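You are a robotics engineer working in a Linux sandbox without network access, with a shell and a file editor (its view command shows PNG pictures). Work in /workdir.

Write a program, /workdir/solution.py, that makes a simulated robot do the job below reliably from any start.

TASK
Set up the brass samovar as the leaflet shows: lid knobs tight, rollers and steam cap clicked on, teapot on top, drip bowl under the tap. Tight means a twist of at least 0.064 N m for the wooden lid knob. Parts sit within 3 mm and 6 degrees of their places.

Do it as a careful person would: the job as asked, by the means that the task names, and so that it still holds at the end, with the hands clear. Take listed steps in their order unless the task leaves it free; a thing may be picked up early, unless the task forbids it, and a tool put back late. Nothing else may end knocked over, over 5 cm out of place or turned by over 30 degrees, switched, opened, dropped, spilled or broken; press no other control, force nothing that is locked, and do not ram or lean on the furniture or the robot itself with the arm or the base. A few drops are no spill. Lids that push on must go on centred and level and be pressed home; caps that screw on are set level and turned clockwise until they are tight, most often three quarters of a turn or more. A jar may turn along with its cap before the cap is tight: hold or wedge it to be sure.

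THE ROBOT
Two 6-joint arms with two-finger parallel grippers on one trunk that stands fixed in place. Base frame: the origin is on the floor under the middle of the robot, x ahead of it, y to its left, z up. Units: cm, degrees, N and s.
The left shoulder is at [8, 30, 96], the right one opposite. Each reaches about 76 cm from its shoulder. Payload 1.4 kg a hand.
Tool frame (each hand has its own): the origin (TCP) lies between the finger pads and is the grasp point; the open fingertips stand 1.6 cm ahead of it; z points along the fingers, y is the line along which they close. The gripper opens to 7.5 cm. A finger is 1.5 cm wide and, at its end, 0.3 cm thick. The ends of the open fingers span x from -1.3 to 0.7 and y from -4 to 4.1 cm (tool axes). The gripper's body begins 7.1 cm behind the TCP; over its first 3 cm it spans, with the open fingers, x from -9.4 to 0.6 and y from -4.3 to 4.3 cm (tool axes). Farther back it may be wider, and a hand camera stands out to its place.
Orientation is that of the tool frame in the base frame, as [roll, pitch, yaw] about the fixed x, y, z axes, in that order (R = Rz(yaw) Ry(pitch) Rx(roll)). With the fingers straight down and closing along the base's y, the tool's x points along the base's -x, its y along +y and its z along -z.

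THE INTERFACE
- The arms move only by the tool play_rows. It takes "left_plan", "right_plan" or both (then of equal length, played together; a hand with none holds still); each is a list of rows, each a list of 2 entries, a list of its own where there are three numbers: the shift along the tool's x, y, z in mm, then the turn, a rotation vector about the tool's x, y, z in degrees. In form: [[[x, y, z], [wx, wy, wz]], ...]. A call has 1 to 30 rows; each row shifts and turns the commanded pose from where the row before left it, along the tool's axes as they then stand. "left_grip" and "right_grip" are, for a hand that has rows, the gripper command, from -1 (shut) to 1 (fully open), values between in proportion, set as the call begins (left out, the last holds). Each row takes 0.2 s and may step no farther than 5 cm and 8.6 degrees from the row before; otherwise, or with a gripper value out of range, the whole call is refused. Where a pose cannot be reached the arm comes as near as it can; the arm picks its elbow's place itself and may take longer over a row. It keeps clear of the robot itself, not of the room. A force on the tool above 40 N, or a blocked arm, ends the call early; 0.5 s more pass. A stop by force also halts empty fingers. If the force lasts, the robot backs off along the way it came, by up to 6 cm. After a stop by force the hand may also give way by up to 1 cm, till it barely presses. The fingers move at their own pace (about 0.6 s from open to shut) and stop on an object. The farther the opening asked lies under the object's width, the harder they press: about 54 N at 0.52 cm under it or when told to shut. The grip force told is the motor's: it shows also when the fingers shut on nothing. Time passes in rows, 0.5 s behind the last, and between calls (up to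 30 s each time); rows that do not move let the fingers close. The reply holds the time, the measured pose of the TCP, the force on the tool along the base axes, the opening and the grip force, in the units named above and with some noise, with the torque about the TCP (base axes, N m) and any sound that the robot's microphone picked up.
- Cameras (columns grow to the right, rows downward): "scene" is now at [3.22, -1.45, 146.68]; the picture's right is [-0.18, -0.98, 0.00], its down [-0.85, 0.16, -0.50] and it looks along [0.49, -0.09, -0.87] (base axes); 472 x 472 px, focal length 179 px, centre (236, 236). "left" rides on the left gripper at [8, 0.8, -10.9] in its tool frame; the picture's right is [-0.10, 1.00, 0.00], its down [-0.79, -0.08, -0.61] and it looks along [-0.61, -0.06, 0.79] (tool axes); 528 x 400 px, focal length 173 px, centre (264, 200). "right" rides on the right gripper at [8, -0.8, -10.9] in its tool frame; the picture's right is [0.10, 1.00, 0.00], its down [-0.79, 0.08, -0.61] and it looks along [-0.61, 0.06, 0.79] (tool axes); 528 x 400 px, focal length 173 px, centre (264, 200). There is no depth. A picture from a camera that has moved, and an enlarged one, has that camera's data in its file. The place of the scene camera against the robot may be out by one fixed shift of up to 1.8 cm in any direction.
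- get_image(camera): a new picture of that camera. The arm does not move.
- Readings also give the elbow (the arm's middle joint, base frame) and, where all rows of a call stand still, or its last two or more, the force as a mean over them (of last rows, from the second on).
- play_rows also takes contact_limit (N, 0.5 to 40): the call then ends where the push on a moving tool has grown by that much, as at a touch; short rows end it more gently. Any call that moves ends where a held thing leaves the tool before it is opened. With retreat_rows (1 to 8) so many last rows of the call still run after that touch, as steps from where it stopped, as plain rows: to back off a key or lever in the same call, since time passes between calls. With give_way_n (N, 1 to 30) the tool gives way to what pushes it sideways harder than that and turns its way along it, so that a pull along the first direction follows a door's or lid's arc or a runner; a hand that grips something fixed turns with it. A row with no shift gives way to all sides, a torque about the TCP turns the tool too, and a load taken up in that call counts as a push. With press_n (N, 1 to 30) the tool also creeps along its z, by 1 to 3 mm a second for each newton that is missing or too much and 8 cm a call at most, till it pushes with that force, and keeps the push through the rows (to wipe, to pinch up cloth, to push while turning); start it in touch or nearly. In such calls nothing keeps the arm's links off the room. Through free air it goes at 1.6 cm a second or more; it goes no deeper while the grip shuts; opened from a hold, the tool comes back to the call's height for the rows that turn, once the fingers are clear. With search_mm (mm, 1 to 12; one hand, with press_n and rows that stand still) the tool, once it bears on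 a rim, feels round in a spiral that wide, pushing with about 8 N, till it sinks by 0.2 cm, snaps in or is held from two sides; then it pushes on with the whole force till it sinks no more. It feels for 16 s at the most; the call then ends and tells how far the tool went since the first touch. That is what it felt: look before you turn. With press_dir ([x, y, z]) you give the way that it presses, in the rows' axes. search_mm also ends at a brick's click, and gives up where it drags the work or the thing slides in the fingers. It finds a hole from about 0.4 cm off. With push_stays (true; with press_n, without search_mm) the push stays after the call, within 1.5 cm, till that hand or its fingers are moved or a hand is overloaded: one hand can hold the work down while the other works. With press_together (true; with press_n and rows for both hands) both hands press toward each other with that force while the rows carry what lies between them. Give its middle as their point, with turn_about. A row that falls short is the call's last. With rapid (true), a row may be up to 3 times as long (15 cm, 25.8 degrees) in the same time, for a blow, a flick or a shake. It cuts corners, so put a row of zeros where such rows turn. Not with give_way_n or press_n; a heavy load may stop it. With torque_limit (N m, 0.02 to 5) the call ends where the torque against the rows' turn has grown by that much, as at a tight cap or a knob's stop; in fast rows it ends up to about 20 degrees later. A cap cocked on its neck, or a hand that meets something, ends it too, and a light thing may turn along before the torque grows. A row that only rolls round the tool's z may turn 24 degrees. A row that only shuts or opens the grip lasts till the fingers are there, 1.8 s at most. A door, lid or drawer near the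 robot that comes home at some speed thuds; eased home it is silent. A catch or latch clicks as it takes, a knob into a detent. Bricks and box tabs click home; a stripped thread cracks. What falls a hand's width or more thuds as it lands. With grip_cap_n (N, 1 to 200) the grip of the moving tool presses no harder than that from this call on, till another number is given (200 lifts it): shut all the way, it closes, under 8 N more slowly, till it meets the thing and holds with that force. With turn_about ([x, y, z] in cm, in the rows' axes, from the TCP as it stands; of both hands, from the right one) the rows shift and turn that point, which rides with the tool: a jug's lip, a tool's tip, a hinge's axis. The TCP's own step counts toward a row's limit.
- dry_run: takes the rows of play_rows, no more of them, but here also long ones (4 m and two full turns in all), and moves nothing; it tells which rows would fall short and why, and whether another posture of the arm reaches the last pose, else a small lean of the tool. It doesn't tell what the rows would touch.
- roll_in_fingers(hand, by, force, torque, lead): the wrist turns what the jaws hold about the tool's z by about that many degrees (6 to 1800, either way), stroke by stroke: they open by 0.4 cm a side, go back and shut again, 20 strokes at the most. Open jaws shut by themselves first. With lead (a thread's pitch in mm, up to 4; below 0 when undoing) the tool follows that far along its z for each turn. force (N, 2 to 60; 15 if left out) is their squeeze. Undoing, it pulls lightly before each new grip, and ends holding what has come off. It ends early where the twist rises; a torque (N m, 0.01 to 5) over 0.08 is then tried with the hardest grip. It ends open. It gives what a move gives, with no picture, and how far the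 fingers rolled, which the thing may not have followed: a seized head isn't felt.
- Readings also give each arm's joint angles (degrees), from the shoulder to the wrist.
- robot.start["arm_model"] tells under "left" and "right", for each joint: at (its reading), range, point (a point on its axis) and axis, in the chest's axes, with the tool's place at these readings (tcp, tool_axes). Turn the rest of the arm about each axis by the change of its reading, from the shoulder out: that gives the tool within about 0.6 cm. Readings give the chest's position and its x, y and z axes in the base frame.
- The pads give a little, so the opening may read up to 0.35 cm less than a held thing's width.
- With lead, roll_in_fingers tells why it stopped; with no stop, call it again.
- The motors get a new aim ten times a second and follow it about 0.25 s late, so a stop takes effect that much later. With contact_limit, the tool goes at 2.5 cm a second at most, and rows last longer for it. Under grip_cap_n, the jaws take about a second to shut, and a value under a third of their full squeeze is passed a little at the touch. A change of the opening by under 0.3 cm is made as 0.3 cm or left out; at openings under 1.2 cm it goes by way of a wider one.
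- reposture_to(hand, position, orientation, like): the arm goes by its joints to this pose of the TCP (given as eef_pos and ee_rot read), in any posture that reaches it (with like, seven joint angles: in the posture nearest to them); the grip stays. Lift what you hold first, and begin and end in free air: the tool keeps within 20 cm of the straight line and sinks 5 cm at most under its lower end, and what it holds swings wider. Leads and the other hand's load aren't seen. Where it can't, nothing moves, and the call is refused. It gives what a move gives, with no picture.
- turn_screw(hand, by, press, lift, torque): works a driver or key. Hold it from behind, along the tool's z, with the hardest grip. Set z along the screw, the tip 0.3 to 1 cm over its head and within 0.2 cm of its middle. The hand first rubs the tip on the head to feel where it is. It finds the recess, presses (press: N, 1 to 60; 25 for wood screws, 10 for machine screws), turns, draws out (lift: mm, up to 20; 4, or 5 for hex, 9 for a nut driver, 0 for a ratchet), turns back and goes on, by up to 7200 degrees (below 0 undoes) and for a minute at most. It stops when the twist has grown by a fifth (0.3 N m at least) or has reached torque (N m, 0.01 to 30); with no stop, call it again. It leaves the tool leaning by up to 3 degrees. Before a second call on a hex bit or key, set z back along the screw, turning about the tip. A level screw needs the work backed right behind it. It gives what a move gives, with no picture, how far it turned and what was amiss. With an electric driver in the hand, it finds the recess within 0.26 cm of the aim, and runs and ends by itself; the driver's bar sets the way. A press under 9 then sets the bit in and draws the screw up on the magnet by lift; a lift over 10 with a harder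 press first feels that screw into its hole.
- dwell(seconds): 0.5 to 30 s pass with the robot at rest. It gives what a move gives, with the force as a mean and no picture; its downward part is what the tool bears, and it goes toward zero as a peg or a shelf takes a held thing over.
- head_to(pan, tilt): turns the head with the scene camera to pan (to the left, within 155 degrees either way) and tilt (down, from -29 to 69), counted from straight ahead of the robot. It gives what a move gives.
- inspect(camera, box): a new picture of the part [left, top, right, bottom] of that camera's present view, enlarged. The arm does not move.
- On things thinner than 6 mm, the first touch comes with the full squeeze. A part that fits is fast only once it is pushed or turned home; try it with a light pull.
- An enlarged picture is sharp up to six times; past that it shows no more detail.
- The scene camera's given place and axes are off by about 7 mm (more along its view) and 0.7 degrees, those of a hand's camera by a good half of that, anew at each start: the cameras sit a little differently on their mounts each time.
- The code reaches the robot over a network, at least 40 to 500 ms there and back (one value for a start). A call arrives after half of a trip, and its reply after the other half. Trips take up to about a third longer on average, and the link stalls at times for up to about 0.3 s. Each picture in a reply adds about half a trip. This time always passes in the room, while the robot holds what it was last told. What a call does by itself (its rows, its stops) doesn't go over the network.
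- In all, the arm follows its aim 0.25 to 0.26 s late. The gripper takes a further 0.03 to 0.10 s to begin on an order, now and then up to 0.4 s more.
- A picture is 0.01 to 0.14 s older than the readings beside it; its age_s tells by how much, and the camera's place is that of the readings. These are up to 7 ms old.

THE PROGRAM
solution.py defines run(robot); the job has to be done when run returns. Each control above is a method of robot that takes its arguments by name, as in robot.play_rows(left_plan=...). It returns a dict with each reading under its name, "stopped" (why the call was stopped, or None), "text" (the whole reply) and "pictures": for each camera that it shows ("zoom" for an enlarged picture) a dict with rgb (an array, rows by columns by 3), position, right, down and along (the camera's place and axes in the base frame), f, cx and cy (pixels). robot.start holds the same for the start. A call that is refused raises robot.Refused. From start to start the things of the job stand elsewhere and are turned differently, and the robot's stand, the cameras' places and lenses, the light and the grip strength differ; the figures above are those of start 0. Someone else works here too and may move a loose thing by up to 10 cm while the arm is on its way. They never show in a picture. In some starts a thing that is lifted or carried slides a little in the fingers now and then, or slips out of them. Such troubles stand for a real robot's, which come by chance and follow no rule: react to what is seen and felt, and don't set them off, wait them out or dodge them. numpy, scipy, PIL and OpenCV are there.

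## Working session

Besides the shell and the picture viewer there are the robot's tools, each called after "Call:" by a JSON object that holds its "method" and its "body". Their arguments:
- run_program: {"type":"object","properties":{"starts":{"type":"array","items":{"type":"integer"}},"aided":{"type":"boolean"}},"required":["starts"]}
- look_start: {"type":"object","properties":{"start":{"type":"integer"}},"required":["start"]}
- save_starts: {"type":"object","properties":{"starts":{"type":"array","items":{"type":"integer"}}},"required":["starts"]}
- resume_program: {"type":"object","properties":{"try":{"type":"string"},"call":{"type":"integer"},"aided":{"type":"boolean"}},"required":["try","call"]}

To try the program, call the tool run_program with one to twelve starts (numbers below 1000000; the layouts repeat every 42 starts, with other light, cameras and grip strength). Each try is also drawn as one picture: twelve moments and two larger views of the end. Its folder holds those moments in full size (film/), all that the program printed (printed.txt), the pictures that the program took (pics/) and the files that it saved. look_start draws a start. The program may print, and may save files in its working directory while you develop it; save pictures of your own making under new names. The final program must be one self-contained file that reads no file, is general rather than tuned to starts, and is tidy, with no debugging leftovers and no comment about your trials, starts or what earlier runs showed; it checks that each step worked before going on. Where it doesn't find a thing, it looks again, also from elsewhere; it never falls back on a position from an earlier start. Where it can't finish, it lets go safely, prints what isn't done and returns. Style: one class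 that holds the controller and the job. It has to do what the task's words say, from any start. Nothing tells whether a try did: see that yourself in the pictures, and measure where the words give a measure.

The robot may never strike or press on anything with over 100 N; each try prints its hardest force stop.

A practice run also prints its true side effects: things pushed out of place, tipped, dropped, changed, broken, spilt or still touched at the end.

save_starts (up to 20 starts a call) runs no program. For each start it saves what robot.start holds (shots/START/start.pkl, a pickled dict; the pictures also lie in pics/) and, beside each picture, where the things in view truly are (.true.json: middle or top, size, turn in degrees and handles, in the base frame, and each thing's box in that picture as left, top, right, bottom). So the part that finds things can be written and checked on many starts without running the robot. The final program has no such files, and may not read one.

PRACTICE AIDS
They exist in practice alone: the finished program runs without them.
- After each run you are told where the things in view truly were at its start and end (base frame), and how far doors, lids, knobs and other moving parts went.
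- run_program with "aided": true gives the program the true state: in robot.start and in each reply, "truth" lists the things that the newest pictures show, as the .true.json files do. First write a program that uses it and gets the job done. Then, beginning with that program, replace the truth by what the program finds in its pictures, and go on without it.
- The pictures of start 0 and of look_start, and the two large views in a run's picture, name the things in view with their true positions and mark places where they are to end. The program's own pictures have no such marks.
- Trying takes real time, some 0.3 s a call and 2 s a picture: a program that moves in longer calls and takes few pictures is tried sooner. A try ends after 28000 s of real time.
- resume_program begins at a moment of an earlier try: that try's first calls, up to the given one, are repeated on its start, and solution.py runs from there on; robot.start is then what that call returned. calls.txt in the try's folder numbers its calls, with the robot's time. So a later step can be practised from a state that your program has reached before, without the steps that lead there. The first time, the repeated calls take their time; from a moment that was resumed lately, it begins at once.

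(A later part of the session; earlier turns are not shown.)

```bash
cd /workdir; cat src/g_see.py src/h_move.py
```

```text
    # ------------------------------------------------------------ seeing the table

    def floor(self, points, reach=0.0):
        """The height of the table or board under the points, or within reach of them."""
        height = np.full(np.shape(points)[:-1], TABLE_HEIGHT)
        for board in self.boards:
            height += (np.abs(apply(inv(board.T), points)[..., :2]) - BOARD_HALF).max(-1) < reach
        return height

    def mosaic(self, arm=None):
        """The table as a hand sees it, or else the head, put together from enlarged pictures."""
        name, camera = (arm.name, arm.camera) if arm else ('scene', self.head)
        lens = Picture(self.robot.start['pictures'][name], camera)
        side, low, high = lens.size // (3 if arm else 6), np.zeros(2, int), lens.size
        if not arm:
            corners = lens.project(np.array(list(itertools.product((18, 78), (-72, 58), (74, 82)))))[0].astype(int)
            low, high = corners.min(0), corners.max(0)
        span = np.minimum(-((low - high) // side), lens.size // side) * side
        low = np.clip(low, 0, lens.size - span)
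        us, vs = map(range, low, low + span, side)
        tiles = [[self.enlarged(name, np.r_[u, v, side + [u, v]]) for u in us] for v in vs]
        rgb = np.vstack([np.hstack([tile['rgb'] for tile in row]) for row in tiles])
        return Picture(dict(tiles[0][0], rgb=rgb), camera)

    def enlarged(self, name, box):
        return self.robot.inspect(camera=name, box=[int(edge) for edge in box])['pictures']['zoom']

    def locate_fixture(self, picture, shape, xs, ys, yaws, step):
        """The best place for an upright thing within the ranges, block by block."""
        best = -1, None
        for x, y in itertools.product(np.arange(xs[0] + 7, xs[1] + 7, 14), np.arange(ys[0] + 7, ys[1] + 7, 14)):
            for yaw in yaws:
                thing = Frame(upright((x, y, TABLE_HEIGHT), yaw), shape)
                picture.things = [thing]
                score = snap([picture], thing, grid_moves(thing.T, (7, 7, 0, 0, 0, 4), (step, step, 1, 1, 1, 2)), step)
                best = max(best, (score, thing), key=first)
        return best[1]

    def find_fixtures(self, picture):
        """Finds the samovar, the boards, the table and the leaflet, and by them the head camera's true pose."""
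        coarse = picture.cut(np.array([50, 0, TABLE_HEIGHT]), 200, [], 3)
        self.samovar = self.locate_fixture(coarse, SAMOVAR, (32, 74), (-28, 14), (-9, 0, 9), 0.5)
        x, y = self.samovar.T[:2, 3]
        self.boards = [self.locate_fixture(coarse, shape, (x - 22, x + 6), (y + side - 14, y + side + 14), (-9, 0, 9), 0.6)
                       for shape, side in ((CUTTING_BOARD, 29), (GREEN_BOARD, -29))]
        self.table = self.locate_fixture(coarse, TABLE, (x - 38, x - 10), (y - 14, y + 14), (0,), 0.7)
        coarse.things = picture.things = [self.samovar, *self.boards, self.table]
        free = {thing: [1, 1, 0, 0, 0, 2] for thing in picture.things}
        fit([coarse], {self.head: [1.3, 1.3, 1.5, 0.7, 0.7, 0.7], **free}, (1, 0.7, 0.5, 0.3))
        for thing in picture.things:
            search([coarse], thing, [0.4, 0.4, 0, 0, 0, 1.5], (0.4, 0.2), 500)
        fit([picture], {self.head: [1.3, 1.3, 1.5, 0.7, 0.7, 0.7], **free}, (0.4, 0.25, 0.15, 0.1, 0.06),
            {self.head: np.eye(4)})
        if min(picture.support(thing)[0] for thing in picture.things[:3]) < 0.45:
            raise Failed('the samovar and its boards were not found')
        x, y = self.boards[0].T[:2, 3]
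        self.leaflet = self.locate_fixture(coarse, LEAFLET, (x + 8, x + 36), (y - 12, y + 16), (-18, -9, 0, 9, 18), 0.7)
        self.fixtures = picture.things + [self.leaflet]

    def aloft(self, part):
        return part.middle[2] > TABLE_HEIGHT + 7

    def resting_doubt(self, part, shift, yaw):
        """How far a part's pose may be off, given that it rests on the table or leans on a board's edge."""
        if self.aloft(part):
            return doubt_about(part, (shift, shift, shift), (4, 4, yaw))
        spread = self.floor(apply(part.T, part.shape.surface[::20]))
        if spread.min() < spread.max() and part.kind is not KEY or part.kind is KEY and part.T[2, 2] < 0.7:
            return doubt_about(part, (shift, shift, 0.4), (9, 9, yaw))
        lean = 0.5 if abs(part.T[2, 2]) > 0.7 else 4
        return doubt_about(part, (shift, shift, 0.06), (lean, lean, yaw))

    def guesses(self, picture, kind, spots):
        """The likeliest poses of a kind of part at the spots, by its colour and its edges."""
        size = int(kind.shape.reach * picture.f / norm(spots.mean(0) - picture.camera.world[:3, 3])) + 1
        share = cv2.blur(picture.coloured(kind.colour).astype(np.float32), (size, size))
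        spots = spots[picture.sample(share, spots + Z * min(kind.shape.middle[2], 0.6 * kind.shape.reach)) > 0.1]
        blocks, found = np.floor(spots[:, :2] / 9) @ [1, 1000], []
        for block in np.unique(blocks):
            here = spots[blocks == block]
            for tilt in kind.rests:
                for yaw in kind.yaws(tilt, 360 if kind is LID else 20):
                    part = Part(kind, shifted(kind.resting(tilt, yaw), here.mean(0)))
                    picture.things, picture.screens = [part], []
                    found.append((snap([picture], part, untwist(np.c_[here - here.mean(0), 0 * here]), 0.2), part))
        chosen = []
        for _, part in sorted(found, key=first, reverse=True):
            near = [other for other in chosen if norm(other.middle - part.middle) < 0.7 * kind.shape.reach]
            if len(near) < 3 and all(angle_between(other.T[:3, 2], part.T[:3, 2]) > 50 for other in near):
                chosen.append(part)
        return chosen[:8]

    def refine(self, pictures, part):
        """Fits a guess closely and returns how sure it is."""
        views = [picture.cut(part.middle, part.shape.reach + 1.5, [part]) for picture in pictures]
        search(views, part, self.resting_doubt(part, 0.25, 8), (0.2, 0.12, 0.07), 600)
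        fit(views, {part: self.resting_doubt(part, 0.25, 8)}, (0.15, 0.08))
        if part.kind.period and part.T[2, 2] > 0.7:
            tries, start = [], part.T
            for yaw in np.arange(0, part.kind.period, 4):
                part.T = start @ upright((0, 0, 0), yaw)
                tries.append((sum(view.support(part)[0] for view in views), part.T))
            part.T = max(tries, key=first)[1]
            fit(views, {part: self.resting_doubt(part, 0.25, 4)}, (0.15, 0.08))
        return np.average([view.score(part) for view in views], weights=[view.support(part)[1] + 1e-3 for view in views])

    def spots(self, picture, step):
        """A grid of the places on the table where a part would show in the picture."""
        xs, ys = np.arange(0.3, 50, step), np.arange(0.3 - TABLE_SIZE[1] / 2, TABLE_SIZE[1] / 2, step)
        spots = apply(self.table.T, np.stack(np.meshgrid(xs, ys, 0), -1).reshape(-1, 3))
        spots[:, 2] = self.floor(spots)
        return spots[picture.holds(picture.project(spots + Z)[0], 12) & ~picture.hidden(spots + 1.2 * Z) & (spots[:, 0] < 78)]

    def colour_cast(self, picture):
        """How far the light and the camera shift the table's colour."""
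        return np.median(picture.sample(picture.chroma, self.spots(picture, 2)), 0) - [-0.13, -0.02]

    def refutations(self, part):
        """How often a closer look has shown no such part at its place."""
        return sum(other.kind is part.kind and norm(other.middle - part.middle) < 1.5 for other in self.refuted)

    def find_parts(self, picture):
        """Forgets the loose parts that the picture belies, and looks for those that are missing, the larger ones first."""
        picture.things, picture.screens = [], self.fixtures + self.parts
        picture.cast = self.casts[picture.camera] = self.colour_cast(picture)
        near = 200 if picture.camera is self.head else 40
        for part in [part for part in self.parts if not part.parent and not self.aloft(part)]:
            in_view = picture.support(part)[1] > 30 and norm(part.middle - picture.camera.world[:3, 3]) < near
            if in_view and picture.score(part) < 0.4 and self.refine([picture], part) < 0.33:
                self.parts.remove(part)
        picture.screens = self.fixtures + self.parts
        spots = self.spots(picture, 0.3)
        spots = spots[norm(spots - picture.camera.world[:3, 3], axis=1) < near]
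        coarse = picture.cut(spots.mean(0), 200, [], 2)
        for kind in dict.fromkeys(KINDS):
            wanted = KINDS.count(kind) - sum(part.kind is kind for part in self.parts)
            picture.screens = self.fixtures + self.parts
            scored = [(self.refine([picture], part) - 0.1 * self.refutations(part), part)
                      for part in (self.guesses(coarse, kind, spots) if wanted else [])]
            for score, part in sorted(scored, key=first, reverse=True):
                taken = cKDTree(np.vstack([apply(t.world, t.shape.surface) for t in self.parts + [self.samovar]]))
                clash = (taken.query(apply(part.T, part.shape.surface[::5]), distance_upper_bound=0.3)[0] < 0.3).mean()
                if wanted and score > 0.36 and clash < 0.1:
                    self.parts.append(part)
                    picture.screens, wanted = [part], wanted - 1
                    spots = spots[~picture.hidden(spots + 0.7 * Z)]

    # ------------------------------------------------------------ moving

    def take(self, reply):
        """Takes in the readings of a reply."""
        self.reply = reply
        self.heard += str(reply.get('heard', ''))
        for arm in self.arms:
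            # The joints' readings are rounded; those of the tool refine them.
            q = np.delete(reply[f'{arm.name}_joint angles'], 2)
            T, weights = arm.links(q)[6], np.array([2, 2, 2, 0.8, 0.8, 0.8])
            R = Rotation.from_euler('xyz', reply[f'{arm.name}_ee_rot'], degrees=True).as_matrix()
            error = weights * np.r_[reply[f'{arm.name}_eef_pos'] - T[:3, 3], rotvec(R @ T[:3, :3].T)]
            J = arm.jacobian(q) * weights[:, None]
            arm.moved_to(q + np.linalg.solve(J.T @ J + np.eye(6), J.T @ error))
            arm.opened_to(reply[f'{arm.name}_grip_width'])

    def resync(self, arm):
        """Commands the arm to stay where it is, so that its command is known again."""
        arm.push, arm.bias = np.zeros(3), np.zeros(6)
        arm.command = np.clip(arm.readings + arm.torques(arm.q, Z * arm.load) / arm.STIFFNESS, arm.LOW + 0.5, arm.HIGH - 0.5)
        T = arm.links(arm.command)[6]
        self.take(self.robot.reposture_to(
            hand=arm.name, position=T[:3, 3].tolist(), like=np.insert(arm.command, 2, 0).tolist(),
            orientation=Rotation.from_matrix(T[:3, :3]).as_euler('xyz', degrees=True).tolist()))

    def play(self, arm, commands, opening=None, **options):
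        """Sends the joint commands as rows of the tool."""
        commands, rows = np.clip(commands, arm.LOW + 0.5, arm.HIGH - 0.5), []
        for a, b in zip([arm.command, *commands], commands):
            step = twist(inv(arm.links(a)[6]) @ arm.links(b)[6])
            tools = arm.links(np.linspace(a, b, 2 + int(max(norm(step[:3]) / 4.5, norm(step[3:]) / 7.8))))[6]
            rows += [[(10 * T[:3, 3]).tolist(), rotvec(T).tolist()] for T in inv(tools[:-1]) @ tools[1:]]
        if opening is not None:
            options[f'{arm.name}_grip'] = opening / 3.75 - 1
        for k in range(0, len(rows), 30):
            self.take(self.robot.play_rows(**{f'{arm.name}_plan': rows[k:k + 30]}, **options))
            trouble = self.reply['stopped'] or 'out of reach' in self.reply['text'] and 'a pose was out of reach'
            if trouble:
                if arm.held and 'left the tool' in trouble:
                    self.lose(arm)
                self.resync(arm)
                raise Failed(f'the {arm.name} arm was stopped: {trouble}')
        arm.command = commands[-1]
        if abs(arm.command - arm.readings).max() > 6 + norm(arm.push):
            self.resync(arm)
            raise Failed(f'the {arm.name} arm did not follow')

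    def drive(self, arm, path, opening=None, push=0 * Z, lead=1.0, **options):
        """Runs along a path of readings, one to a row, leading each joint that moves by its friction.

        The command also bears the load and, growing or fading over the first rows, a push (a vector in N).
        """
        ways = np.sign(np.diff(path, axis=0).round(4))
        pushes = arm.push + np.outer(np.minimum(np.arange(len(path)) / min(3, len(ways)), 1), push - arm.push)
        commands = [q + arm.bias + arm.torques(q, Z * arm.load + force) / arm.STIFFNESS + way * lead * arm.friction(q)
                    for q, force, way in zip(path, pushes, np.vstack([ways[:1], ways]))]
        arm.push = push
        self.play(arm, commands + commands[-1:], opening, **options)
        return ways[-1]

    def follow(self, arm, corners, pace=3.0, opening=None, push=0 * Z, lead=1.0, free=True):
        """Moves through the corners, easing in and out. In free air, what the joints lag goes into their bias."""
        if np.isnan(corners).any():
            raise Failed(f'out of the {arm.name} arm\'s reach')
        path = [arm.readings]
        for corner in corners:
            a = path[-1]
            b = a + (arm.as_readings(corner) - a) * (abs(corner - arm.true_angles(a)) > 0.03)
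            step = twist(inv(arm.links(a)[6]) @ arm.links(b)[6])
            size = max(norm(step[:3]) / pace, max(norm(step[3:]), abs(b - a).max()) / (2.2 * pace))
            share = np.linspace(0, 1, 4 + int(1.4 * size))[1:, None]
            path += list(a + (b - a) * share ** 2 * (3 - 2 * share))
        way = self.drive(arm, np.array(path), opening, push, lead)
        if free and not push.any():
            lag = abs(way) * np.clip(b - arm.readings - way * (1 - lead) * arm.friction(b), -3, 3)
            scatter = np.clip(lag, -0.6, 0.6)
            arm.bias = np.clip(arm.bias + lag - scatter + 0.2 * scatter * (abs(arm.readings - path[0]) > 0.7), -2.5, 2.5)

    def bear(self, arm, push=0 * Z):
        """Stays in place and pushes with this force."""
        self.follow(arm, [arm.q], 1.5, push=push, free=False)

    def back_off(self, arm, *shifts):
        """Moves the hand away by the shifts, or by as much of them as is in reach."""
        for share in (1, 0.7, 0.4):
            for pull in (0, 0.5, 1):
                inward = pull * unit((arm.shoulder - arm.hand.T[:3, 3]) * [1, 1, 0])
                corners = np.array([arm.reach(shifted(arm.hand.T, share * shift + inward)) for shift in shifts])
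                if arm.room(corners).min() > 1:
                    return self.follow(arm, corners, 1.5)
        raise Failed(f'the {arm.name} hand cannot back off')

    def travel(self, arm, tool, opening=None, pace=3.0):
        """Takes the tool to a pose by a clear way."""
        goal = arm.reach(tool)
        if arm.room(goal) < 0.5:
            raise Failed(f'out of the {arm.name} arm\'s reach')
        if self.apart(arm, goal[None]).min() < 1:
            self.park(self.other(arm))
        self.follow(arm, self.route(arm, goal), pace, opening)

    def park(self, arm):
        """Takes the arm to its side, out of the way and out of the head's view."""
        if abs(arm.q - arm.PARKED).max() > 5:
            self.follow(arm, self.route(arm, arm.PARKED), 4)
            self.resync(arm)

    def grip(self, arm, opening, force=200):
        """Moves the fingers, with the arm at ease lest their jolt set a joint slipping."""
        self.drive(arm, np.tile(arm.readings, (2 if opening else 6, 1)), opening, grip_cap_n=force)

    def correction(self, arm, tool, tip, leeway):
        """The turns of the wrist's joints that, with the shoulder's, bring the tip (tool axes) to its place.

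        leeway tells how many degrees the tool may be off about the base's axes.
        """
        q, weights, joints = arm.q.copy(), 1 / np.r_[0.02, 0.02, 0.02, leeway], [1, 3, 4, 5]
        for _ in range(3):
            T, J = arm.place(q), arm.jacobian(q)
            J[:3] += np.radians(np.cross(J[3:].T, T[:3, :3] @ tip)).T
            error = np.r_[apply(tool, tip) - apply(T, tip), rotvec(tool @ inv(T))]
            q[joints] += np.linalg.lstsq(J[:, joints] * weights[:, None], error * weights, rcond=None)[0]
        return (q - arm.q) * (np.arange(6) > 2)

    def settle(self, arm, tool, tip=Z, within=0.25):
        """Brings the tip (tool axes) near to its place by all joints."""
        for _ in range(3):
            if norm(apply(tool, tip) - apply(arm.hand.T, tip)) > within or norm(rotvec(tool @ inv(arm.hand.T))) > 1.3:
                self.follow(arm, [arm.reach(tool)], 1, lead=0.9)

    def aim(self, arm, tool, tip, leeway=(1.2, 1.2, 1.2), slack=1.0):
        """Trims the wrist so that the shoulder alone will lower the tip to its place; tells if it had to.

        All joints stick and slip. The fewer of them move, the straighter the last millimetres are.
        Each joint is led a little harder until it has slipped.
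        """
        leads, last = np.full(6, 0.8), np.zeros(6)
        for k in range(7):
            error = self.correction(arm, tool, tip, leeway)
            error *= abs(error) > arm.SLIP * (0.55 + 0.06 * k) * slack
            if not error.any():
                return k > 0
            leads = np.where(error * last > 0, leads + 0.3, np.where(error * last < 0, 0.6, leads))
            last, before = error, arm.readings
            self.follow(arm, [arm.q + error], 1, lead=leads, free=False)
            crept = (arm.readings - before) * (error == 0)
            arm.bias = np.clip(arm.bias - crept * (abs(crept) > 0.2), -2.5, 2.5)
        return True

    def lower(self, arm, tool, tip):
        """Lowers the tip to the height of its place by the shoulder alone, or till it bears lightly on something."""
        for lead in (1, 1.35, 1.7):
            drop = (apply(tool, tip) - apply(arm.hand.T, tip))[2]
            if drop < -0.12:
                self.follow(arm, [arm.q + np.eye(6)[1] * drop / arm.jacobian(arm.q)[2, 1]], 0.5, lead=lead, free=False)
```

```bash
cd /workdir; cat src/i_plan.py src/j_look.py
```

```text
    # ------------------------------------------------------------ planning

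    def obstacles(self, but=None):
        """A search tree over the surfaces of all that stands on the table."""
        things = [self.samovar, self.leaflet] + [part for part in self.parts if part is not but and not part.held]
        stand = apply(self.boards[0].T, CUTTING_BOARD.surface[CUTTING_BOARD.surface[:, 2] > 1])
        return cKDTree(np.vstack([apply(thing.world, thing.shape.surface) for thing in things] + [stand]))

    def gaps(self, points, radii, tree):
        """How far spheres are from the things, the furniture and the robot's trunk (2 cm at most)."""
        length, half = TABLE_SIZE[0], TABLE_SIZE[1] / 2
        local = apply(inv(self.table.T), points)
        local[..., 1] = abs(local[..., 1])
        gaps = [box_distance(local, (0, 0, -60), (length, half, 0)), box_distance(local, (0, half + 6, -60), (length, 200, 28)),
                box_distance(points, (-8, -42, 0), (16.5, 42, 89.5)), box_distance(points, (-12, -8, 0), (6, 8, 160))]
        gaps += [box_distance(apply(inv(board.T), points), (*-BOARD_HALF, -9), (*BOARD_HALF, 1)) for board in self.boards]
        gaps = np.min(gaps, 0)
        for chosen in (radii < 1.1, radii >= 1.1):
            if chosen.any():
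                found = tree.query(points[:, chosen], distance_upper_bound=radii[chosen].max() + 2)[0]
                gaps[:, chosen] = np.minimum(gaps[:, chosen], found)
        return np.minimum(gaps - radii, 2)

    def clearance(self, arm, q, width, tree):
        """The least gap at each posture: of the fingers, and of the rest of the arm."""
        gaps, count = self.gaps(*arm.spheres(q, width), tree), 2 * len(arm.FINGER_SPHERES)
        return gaps[:, :count].min(1), gaps[:, count:].min(1)

    def apart(self, arm, q):
        """How far the arm keeps from the other at each posture, beyond what the robot itself asks for."""
        other, thinned = self.other(arm), np.r_[0:2 * len(arm.FINGER_SPHERES):4, 2 * len(arm.FINGER_SPHERES) - 1, -29:0]
        (points, radii), (centres, sizes) = arm.spheres(q, arm.width), other.spheres(other.q[None], other.width)
        gaps = norm(points[:, thinned, None] - centres[0, thinned], axis=-1) - sizes[thinned] - radii[thinned, None]
        return gaps.min((1, 2)) - 2

    def path_clearance(self, arm, path, tree):
        """The least gap at each posture, of the arm and what it holds."""
        gaps = *self.clearance(arm, path, arm.width, tree), self.apart(arm, path)
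        if arm.held:
            surface, T = arm.held.shape.surface, arm.place(path) @ arm.held.T
            points = surface[::len(surface) // 100 + 1] @ T[:, :3, :3].swapaxes(1, 2) + T[:, None, :3, 3]
            gaps += (self.gaps(points, np.zeros(points.shape[1]), tree).min(1),)
        return np.min(gaps, 0)

    def route(self, arm, goal):
        """The corners of a clear way to the goal's joint angles, as low as may be."""
        tree, ends = self.obstacles(), np.array([arm.q, goal])
        tools, near = arm.place(ends), self.path_clearance(arm, ends, tree)

        def clear(a, b):
            path = np.linspace(a, b, int(abs(b - a).max() / 1.5) + 3)
            away = abs(path[:, None] - ends).max(-1)
            return (self.path_clearance(arm, path, tree) >= np.minimum((near - 0.3 + away / 12).min(1), 1.7)).all()

        if clear(*ends):
            return [goal]
        for k in range(1200):
            spread = 6 + k / 25
            vias = np.array([ends[0] + (ends[1] - ends[0]) * share for share in np.sort(RANDOM.random(1 + k % 2))])
            if k % 4 == 3:
                vias = ends
            moves = RANDOM.normal(size=(len(vias), 3)) * spread / 3 + Z * spread * RANDOM.random()
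            vias = arm.reach(np.array([shifted(T, move) for T, move in zip(arm.place(vias), moves)]))
            corners = [ends[0], *vias, goal]
            if arm.room(vias).min() > 3 and all(clear(a, b) for a, b in zip(corners, corners[1:])):
                return corners[1:]
        raise Failed(f'no clear way for the {arm.name} arm')

    def reach_costs(self, arm, tools, widths, offsets, tree, leeway=0.0):
        """The cost of bringing the tool to each of the poses by way of the offsets; infinite where it can't."""
        q = np.array([arm.reach(shifted(tools, offset)) for offset in [np.zeros(3), *offsets]])
        room = arm.room(q).min(0)
        stretch = np.maximum(58 - np.nan_to_num(q[0, :, 2]), 0) / 15
        costs = np.where(room > 6 - 15 * leeway, 3 * np.maximum(1 - room / 20, 0) ** 2 + stretch ** 2, np.inf)
        for k, posture in enumerate(q):
            left = np.isfinite(costs)
            if left.any():
                fingers, rest = self.clearance(arm, posture[left], widths[left], tree)
                tight = np.maximum(1 - fingers / 0.5, 0) ** 2 + 2 * np.maximum(1 - rest / 1.2, 0) ** 2
                costs[left] += np.where((fingers > -0.03 - leeway) & (rest > -leeway), tight * (0.2 if k else 1), np.inf)
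        low = np.maximum(TABLE_HEIGHT + 8 - (tools @ np.r_[8, 0, -10.9, 1])[:, 2], 0)
        return costs + 0.5 * (1 + tools[:, 2, 2]) + tools[:, 2, 1] ** 2 + np.where(low < 4.5 + 5 * leeway, low / 4, np.inf)

    def pressing(self, arm, q):
        """The way to press a part home at this posture, and how hard the arm can press that way.

        The push leans to the samovar's foot, lest that tip, and along the fingers where the wrist needs it.
        """
        tool = arm.place(q)
        down = unit((self.samovar.T[:3, 3] - apply(tool, Z)) * [0.5, 0.5, 1])
        ways = [unit(down + k * tool[:3, 2] * [1, 1, 0]) for k in (0, 0.12, 0.24)]
        way = max(ways, key=lambda way: min(arm.strength(q, way), CLICK_FORCE))
        return way, arm.strength(q, way)

    def weakness(self, arm, tools, costs):
        """The further cost of poses at which the arm may be too weak to make a part click."""
        strengths = [self.pressing(arm, q)[1] if cost < 12 else 0 for q, cost in zip(arm.reach(tools), costs)]
        return np.maximum(CLICK_FORCE - np.array(strengths), 0) / 2

    def hold_costs(self, kind, T, offsets, wanted=True, clicks=False):
        """For each arm and hold of a part at T: the cost, and the tool's pose, of the best of its twins."""
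        tools = T @ kind.twins @ kind.tools[:, None]
        surface = apply(T, kind.shape.surface)
        tree = cKDTree(np.vstack([self.scene.data[norm(self.scene.data - T[:3, 3], axis=1) < 35], surface]))
        widths = np.repeat([grip.opening for grip in kind.grips], len(kind.twins)).reshape(tools.shape[:2])
        costs = np.full((2,) + widths.shape, np.inf)
        for arm, cost, chosen in zip(self.arms, costs, np.broadcast_to(wanted, costs.shape[:2])):
            chosen = chosen[:, None] & (tools[..., 2, 2] < 0.15)
            cost[chosen] = self.reach_costs(arm, tools[chosen], widths[chosen], offsets, tree)
            if clicks:
                cost[chosen] += self.weakness(arm, tools[chosen], cost[chosen])
        return costs.min(2), tools[np.arange(len(tools)), costs.argmin(2)]

    def free_spots(self, part):
        """Places on free and level ground where the part may be put down."""
        x, y = self.samovar.T[:2, 3]
        spots = np.stack(np.meshgrid(np.arange(26, 54.), y + np.arange(-24, 32.), 0), -1).reshape(-1, 3)
        spots[:, 2], reach = self.floor(spots), part.shape.reach
        foot = 0.75 * reach + 1
        free = self.scene.query(spots + Z)[0] - reach
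        good = ((self.floor(spots, foot) == self.floor(spots, -foot)) & (free > 1.2)
                & (apply(inv(self.table.T), spots)[:, 0] > reach + 3))
        chosen = []
        for spot in spots[good][np.argsort((0.04 * norm(spots[:, :2] - [38, 0], axis=1) - np.minimum(free, 5))[good])]:
            if all(norm(spot - other) > 9 for other in chosen):
                chosen.append(spot)
        return chosen[:4]

    def stops(self, part):
        """Poses in which the part may be put down for a new grip."""
        return [shifted(part.kind.resting(tilt, yaw), spot) for spot in self.free_spots(part)
                for tilt in part.kind.stops for yaw in part.kind.yaws(tilt, 30)]

    def plan(self, part, seat):
        """The next leg of the part's best way to its seat: cost, arm, hold, tool at the start, and the stop or None."""
        kind, lift, self.scene = part.kind, [LIFT * Z], self.obstacles(but=part)
        start, tools = self.hold_costs(kind, part.T, lift)
        start += np.array([grip.cost for grip in kind.grips]) + part.setbacks
        end = self.hold_costs(kind, self.goal(seat), self.way(seat), clicks=seat.fixing == 'click')[0]
        totals, stops = [start + end], [None]
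        if totals[0].min() > 3.5:
            stops += self.stops(part)
            middle = np.array([self.hold_costs(kind, T, lift)[0] for T in stops[1:]]).reshape(-1, *start.shape)
            onward = (middle + end).min((1, 2), initial=np.inf) + 3
            second = (middle + onward[:, None, None]).min(0, initial=np.inf)
            onward = np.minimum(onward, (middle + second).min((1, 2), initial=np.inf) + 3)
            totals += list(start + middle + onward[:, None, None])
        stop, side, hold = np.unravel_index(np.argmin(totals), np.shape(totals))
        return np.min(totals), self.arms[side], hold, tools[side, hold], stops[stop]

    def stroke(self, knob):
        """The best arm to turn a knob, and the tool's poses along its clockwise stroke, seen from the knob's seat."""
        tree, place, best = self.obstacles(but=knob), pose(self.goal(knob.set)[:3, 3]), (np.inf, None, None)
        outward = unit((knob.middle - knob.parent.middle) * [1, 1, 0])
        for arm, pitch in itertools.product(self.arms, range(30, 75, 5)):
            tools = spins(np.arange(360, 0, -5)) @ TURNING.tool(pitch, 1)
            costs = self.reach_costs(arm, place @ tools, np.full(72, TURNING.opening), [], tree)
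            lean, bend = np.nan_to_num(arm.reach(place @ tools)[:, 1:3]).T
            costs += np.maximum(70 - bend, 0) / 30
            for start, length in itertools.product(range(72), (7, 10, 13, 16)):
                steps = np.arange(start, start + length) % 72
                cost = costs[steps].max() + np.ptp(lean[steps]) / 15 + abs(tools[steps, :3, 1] @ outward).min()
                best = min(best, (cost + pitch / 120 + 30 / length, arm, tools[steps]), key=first)
        if not best[1]:
            raise Failed(f'there is no room to turn the {knob.set.name}')
        return best[1:]

    def carrier(self, seat):
        return next((part for part in self.parts if part.kind is seat.carrier), self.samovar)

    def way(self, seat):
        return seat.way @ self.samovar.T[:3, :3].T

    def goal(self, seat):
        T = self.carrier(seat).world @ seat.T
        return pose(T[:3, 3], self.samovar.T[:3, :3]) if seat.kind.period else T

    # ------------------------------------------------------------ looking with the hands

    def picture(self, arm, focus=None, radius=0.0):
        """A new picture from a hand's camera, or the head's if there is no arm; enlarged if there is a focus."""
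        name, camera = (arm.name, arm.camera) if arm else ('scene', self.head)
        if focus is None:
            data = self.robot.get_image(camera=name)['pictures'][name]
        else:
            lens = Picture(self.robot.start['pictures'][name], camera)
            pixel, depth = lens.project(focus)
            half = np.clip(radius * lens.f / depth / lens.size[1], 1 / 12, 1 / 2) * lens.size
            pixel = np.clip(pixel, half, lens.size - half)
            data = self.enlarged(name, np.r_[pixel - half, pixel + half])
        screens = [self.leaflet] + [frame for each in self.arms for frame in (each.hand, *each.fingers)]
        screens += [limb for each in self.arms if each is not arm for limb in each.limbs]
        picture = Picture(data, camera, self.fixtures[:4] + self.parts, screens)
        picture.cast = self.casts.get(camera, picture.cast)
        return picture

    def views(self, focus, radius):
        """Enlarged pictures of a place from the hands that are near and face it."""
        spots = [apply(inv(arm.camera.world), focus) for arm in self.arms]
        return [self.picture(arm, focus, radius) for arm, spot in zip(self.arms, spots)
                if norm(spot) < 40 and (abs(spot[:2]) < spot[2] * np.array([1.3, 1])).all()]

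    def calibrate(self, arm):
        """Finds the hand's camera against its own fingers, and then the hand against the table."""
        pictures = []
        for opening, position, lean in ((3.0, (28, 28, 106), 8), (7.5, (30, 16, 102), 22)):
            R = turn(Z * -15 * arm.side) @ turn(Y * (180 - lean))
            self.travel(arm, pose(np.multiply(position, [1, arm.side, 1]), R), opening, 4)
            pictures.append(self.picture(arm, apply(arm.hand.T, -Z), 4.5))
            pictures[-1].things = [Frame(finger.T, finger.shape, arm.hand) for finger in arm.fingers]
            pictures[-1].screens = []
        given, doubt = arm.camera.T, [0.45, 0.45, 0.45, 0.4, 0.4, 0.4]
        search(pictures, arm.camera, doubt, (0.3, 0.15, 0.08), 1500)
        fit(pictures, {arm.camera: doubt}, (0.1, 0.06, 0.04), {arm.camera: given})
        if np.mean([picture.support(finger)[0] for picture in pictures for finger in picture.things]) < 0.45:
            raise Failed(f'the {arm.name} camera does not show its fingers')
        self.casts[arm.camera] = self.colour_cast(self.register(arm, (1.2, 0.7, 0.4, 0.2)))

    def track_samovar(self):
        """Finds by the head how far the samovar has slid, which it does easily."""
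        picture, start = self.picture(None, self.samovar.middle, 15), self.samovar.T
        picture.things, picture.screens = [self.samovar], picture.screens + self.parts
        if picture.support(self.samovar)[1] > 250:
            search([picture], self.samovar, [0.4, 0.4, 0, 0, 0, 1.5], (0.3, 0.15), 600)
            fit([picture], {self.samovar: [0.3, 0.3, 0, 0, 0, 1]}, (0.15, 0.1, 0.06), {self.samovar: start})
            if picture.support(self.samovar)[0] < 0.35:
                self.samovar.T = start
                raise Failed('the samovar is not where it was')

    def register(self, arm, slacks=(0.4, 0.2)):
        """Learns where the hand truly is from its whole picture, and returns that."""
        picture = self.picture(arm)
        picture.screens += self.parts + [self.table]
        picture.things = self.fixtures[:3]
        doubt = arm.hand_doubt()
        search([picture], arm.hand, doubt, slacks, 1000 * len(slacks))
        picture.things = self.fixtures[:4]
        if len(slacks) > 2:
            snap([picture], self.table, grid_moves(self.table.T, (14, 0, 0, 0, 0, 0), (0.2, 1, 1, 1, 1, 1)), 0.3)
        fitted = fit([picture], {arm.hand: doubt, self.table: [0.2, 0.1, 0, 0, 0, 0.1]}, (0.3, 0.15, 0.08),
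                     {arm.hand: arm.expected})
        arm.learn(fitted[arm.hand])
        return picture

    def viewpoint(self, arm, probes, rises, distances, avoid=None):
        """A clear pose of the tool whose camera sees the probes, from the side of the direction to avoid."""
        n, focus = 1500, probes.mean(0)
        rise, far, below = RANDOM.uniform(*rises, n), RANDOM.uniform(*distances, n), RANDOM.uniform(16, 34, n)
        azimuth = heading(focus - arm.shoulder) + RANDOM.uniform(-100, 100, n)
        sight = joint(focus, 2, azimuth) @ joint((0, 0, 0), 1, rise) @ pose(R=np.c_[Y, Z, X])
        cameras = sight @ joint((0, 0, 0), 2, RANDOM.uniform(-25, 25, n)) @ joint((0, 0, 0), 0, -below)
        cameras[:, :3, 3] -= far[:, None] * sight[:, :3, 2]
        tools = cameras @ inv(arm.camera.T)
        q = arm.reach(tools)
        costs = far / 25 + norm(q - arm.q, axis=1) / 400
        if avoid is not None:
            costs += 2 * np.sin(np.radians(azimuth - heading(avoid) + 90)) ** 2
        good = np.flatnonzero(arm.room(q) > 6)
        good = good[np.argsort(costs[good])[:300]]
        if len(good):
            good = good[self.path_clearance(arm, q[good], self.obstacles()) > 1.9][:50]
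        if not len(good):
            raise Failed(f'the {arm.name} hand finds no place to look from')
        other = self.other(arm)
        screens = [self.samovar, self.leaflet, other.hand, *other.fingers, *other.limbs]
        screens += [part for part in self.parts if part.set or norm(part.middle - focus) > 1]
        for k in good:
            costs[k] += 3 * hidden_by(screens, cameras[k, :3, 3], probes).mean()
        return tools[good[costs[good].argmin()]]

    def observe(self, pictures, free, slacks=(0.2, 0.1, 0.05), priors=None):
        """Fits the free things and the hands whose cameras took the pictures, and lets the arms learn from it."""
        arms = [arm for arm in self.arms if any(picture.camera is arm.camera for picture in pictures)]
        free = {**free, **{arm.hand: arm.hand_doubt() for arm in arms}}
        if any(picture.camera is self.head for picture in pictures):
            free[self.head] = [0.02, 0.02, 0.02, 0.05, 0.05, 0.02]
        fitted = fit(pictures, free, slacks, priors)
        for arm in arms:
            arm.learn(fitted[arm.hand])
        return fitted

    def recognise(self, pictures, part):
        """Tries every way in which the part may rest near its place, keeps the best, and returns its score."""
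        kind, middle = part.kind, part.middle
        spots = middle + 0.2 * (np.stack(np.mgrid[:15, :15, :1], -1).reshape(-1, 3) - [7, 7, 0])
        spots[:, 2] = self.floor(spots)
        views = [picture.cut(middle, kind.shape.reach + 2, [part], 2) for picture in pictures]
        starts = [part.T]
        for tilt in kind.rests:
            found = []
            for yaw in kind.yaws(tilt, 360 if kind is LID else 15):
                part.T = shifted(kind.resting(tilt, yaw), spots.mean(0))
                found.append((snap(views, part, untwist(np.c_[spots - spots.mean(0), 0 * spots]), 0.12), part.T))
            starts += [T for _, T in sorted(found, key=first, reverse=True)[:3]]
        found = []
        for part.T in starts:
            found.append((self.refine(pictures, part), part.T))
        score, part.T = max(found, key=first)
        return score

    def refute(self, part):
        self.parts.remove(part)
        self.refuted.append(part)
        raise Failed(f'the {part.kind.name} is not where it seemed')

    def examine(self, arm, part):
        """Takes a close look at a loose part from above."""
        self.travel(arm, self.viewpoint(arm, apply(part.T, part.shape.surface[::40]), (40, 60), (19, 25)), pace=4)
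        self.register(arm)
        pictures = [self.picture(each, part.middle, part.shape.reach + 2) for each in (arm, None)]
        score = self.recognise(pictures[:1], part)
        if score < 0.3:
            self.refute(part)
        part.examined = True
        return pictures

    def look_at(self, probes, rises, distances):
        """Takes the nearer hand to look at the probes, and returns its arm."""
        arm = self.arms[int(probes[:, 1].mean() < 0)]
        self.park(self.other(arm))
        self.travel(arm, self.viewpoint(arm, probes, rises, distances), pace=4)
        self.register(arm)
        return arm

    def loose(self, kind):
        """The loose parts of a kind. If none is known, the hands look over the table for one."""
        x, y = self.samovar.T[:2, 3]
        for spot in ((x - 9, y - 28), (x - 9, y + 28), (x - 20, y), (x + 2, y - 15), (x + 2, y + 15), (30, -48), (30, 45), None):
            found = [part for part in self.parts if part.kind is kind and not part.set]
            if found:
                return found
            if spot:
                self.find_parts(self.mosaic(self.look_at(np.array([[*spot, TABLE_HEIGHT + 2]]), (45, 75), (24, 30))))
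        raise Failed(f'no {kind.name} is in sight')
```

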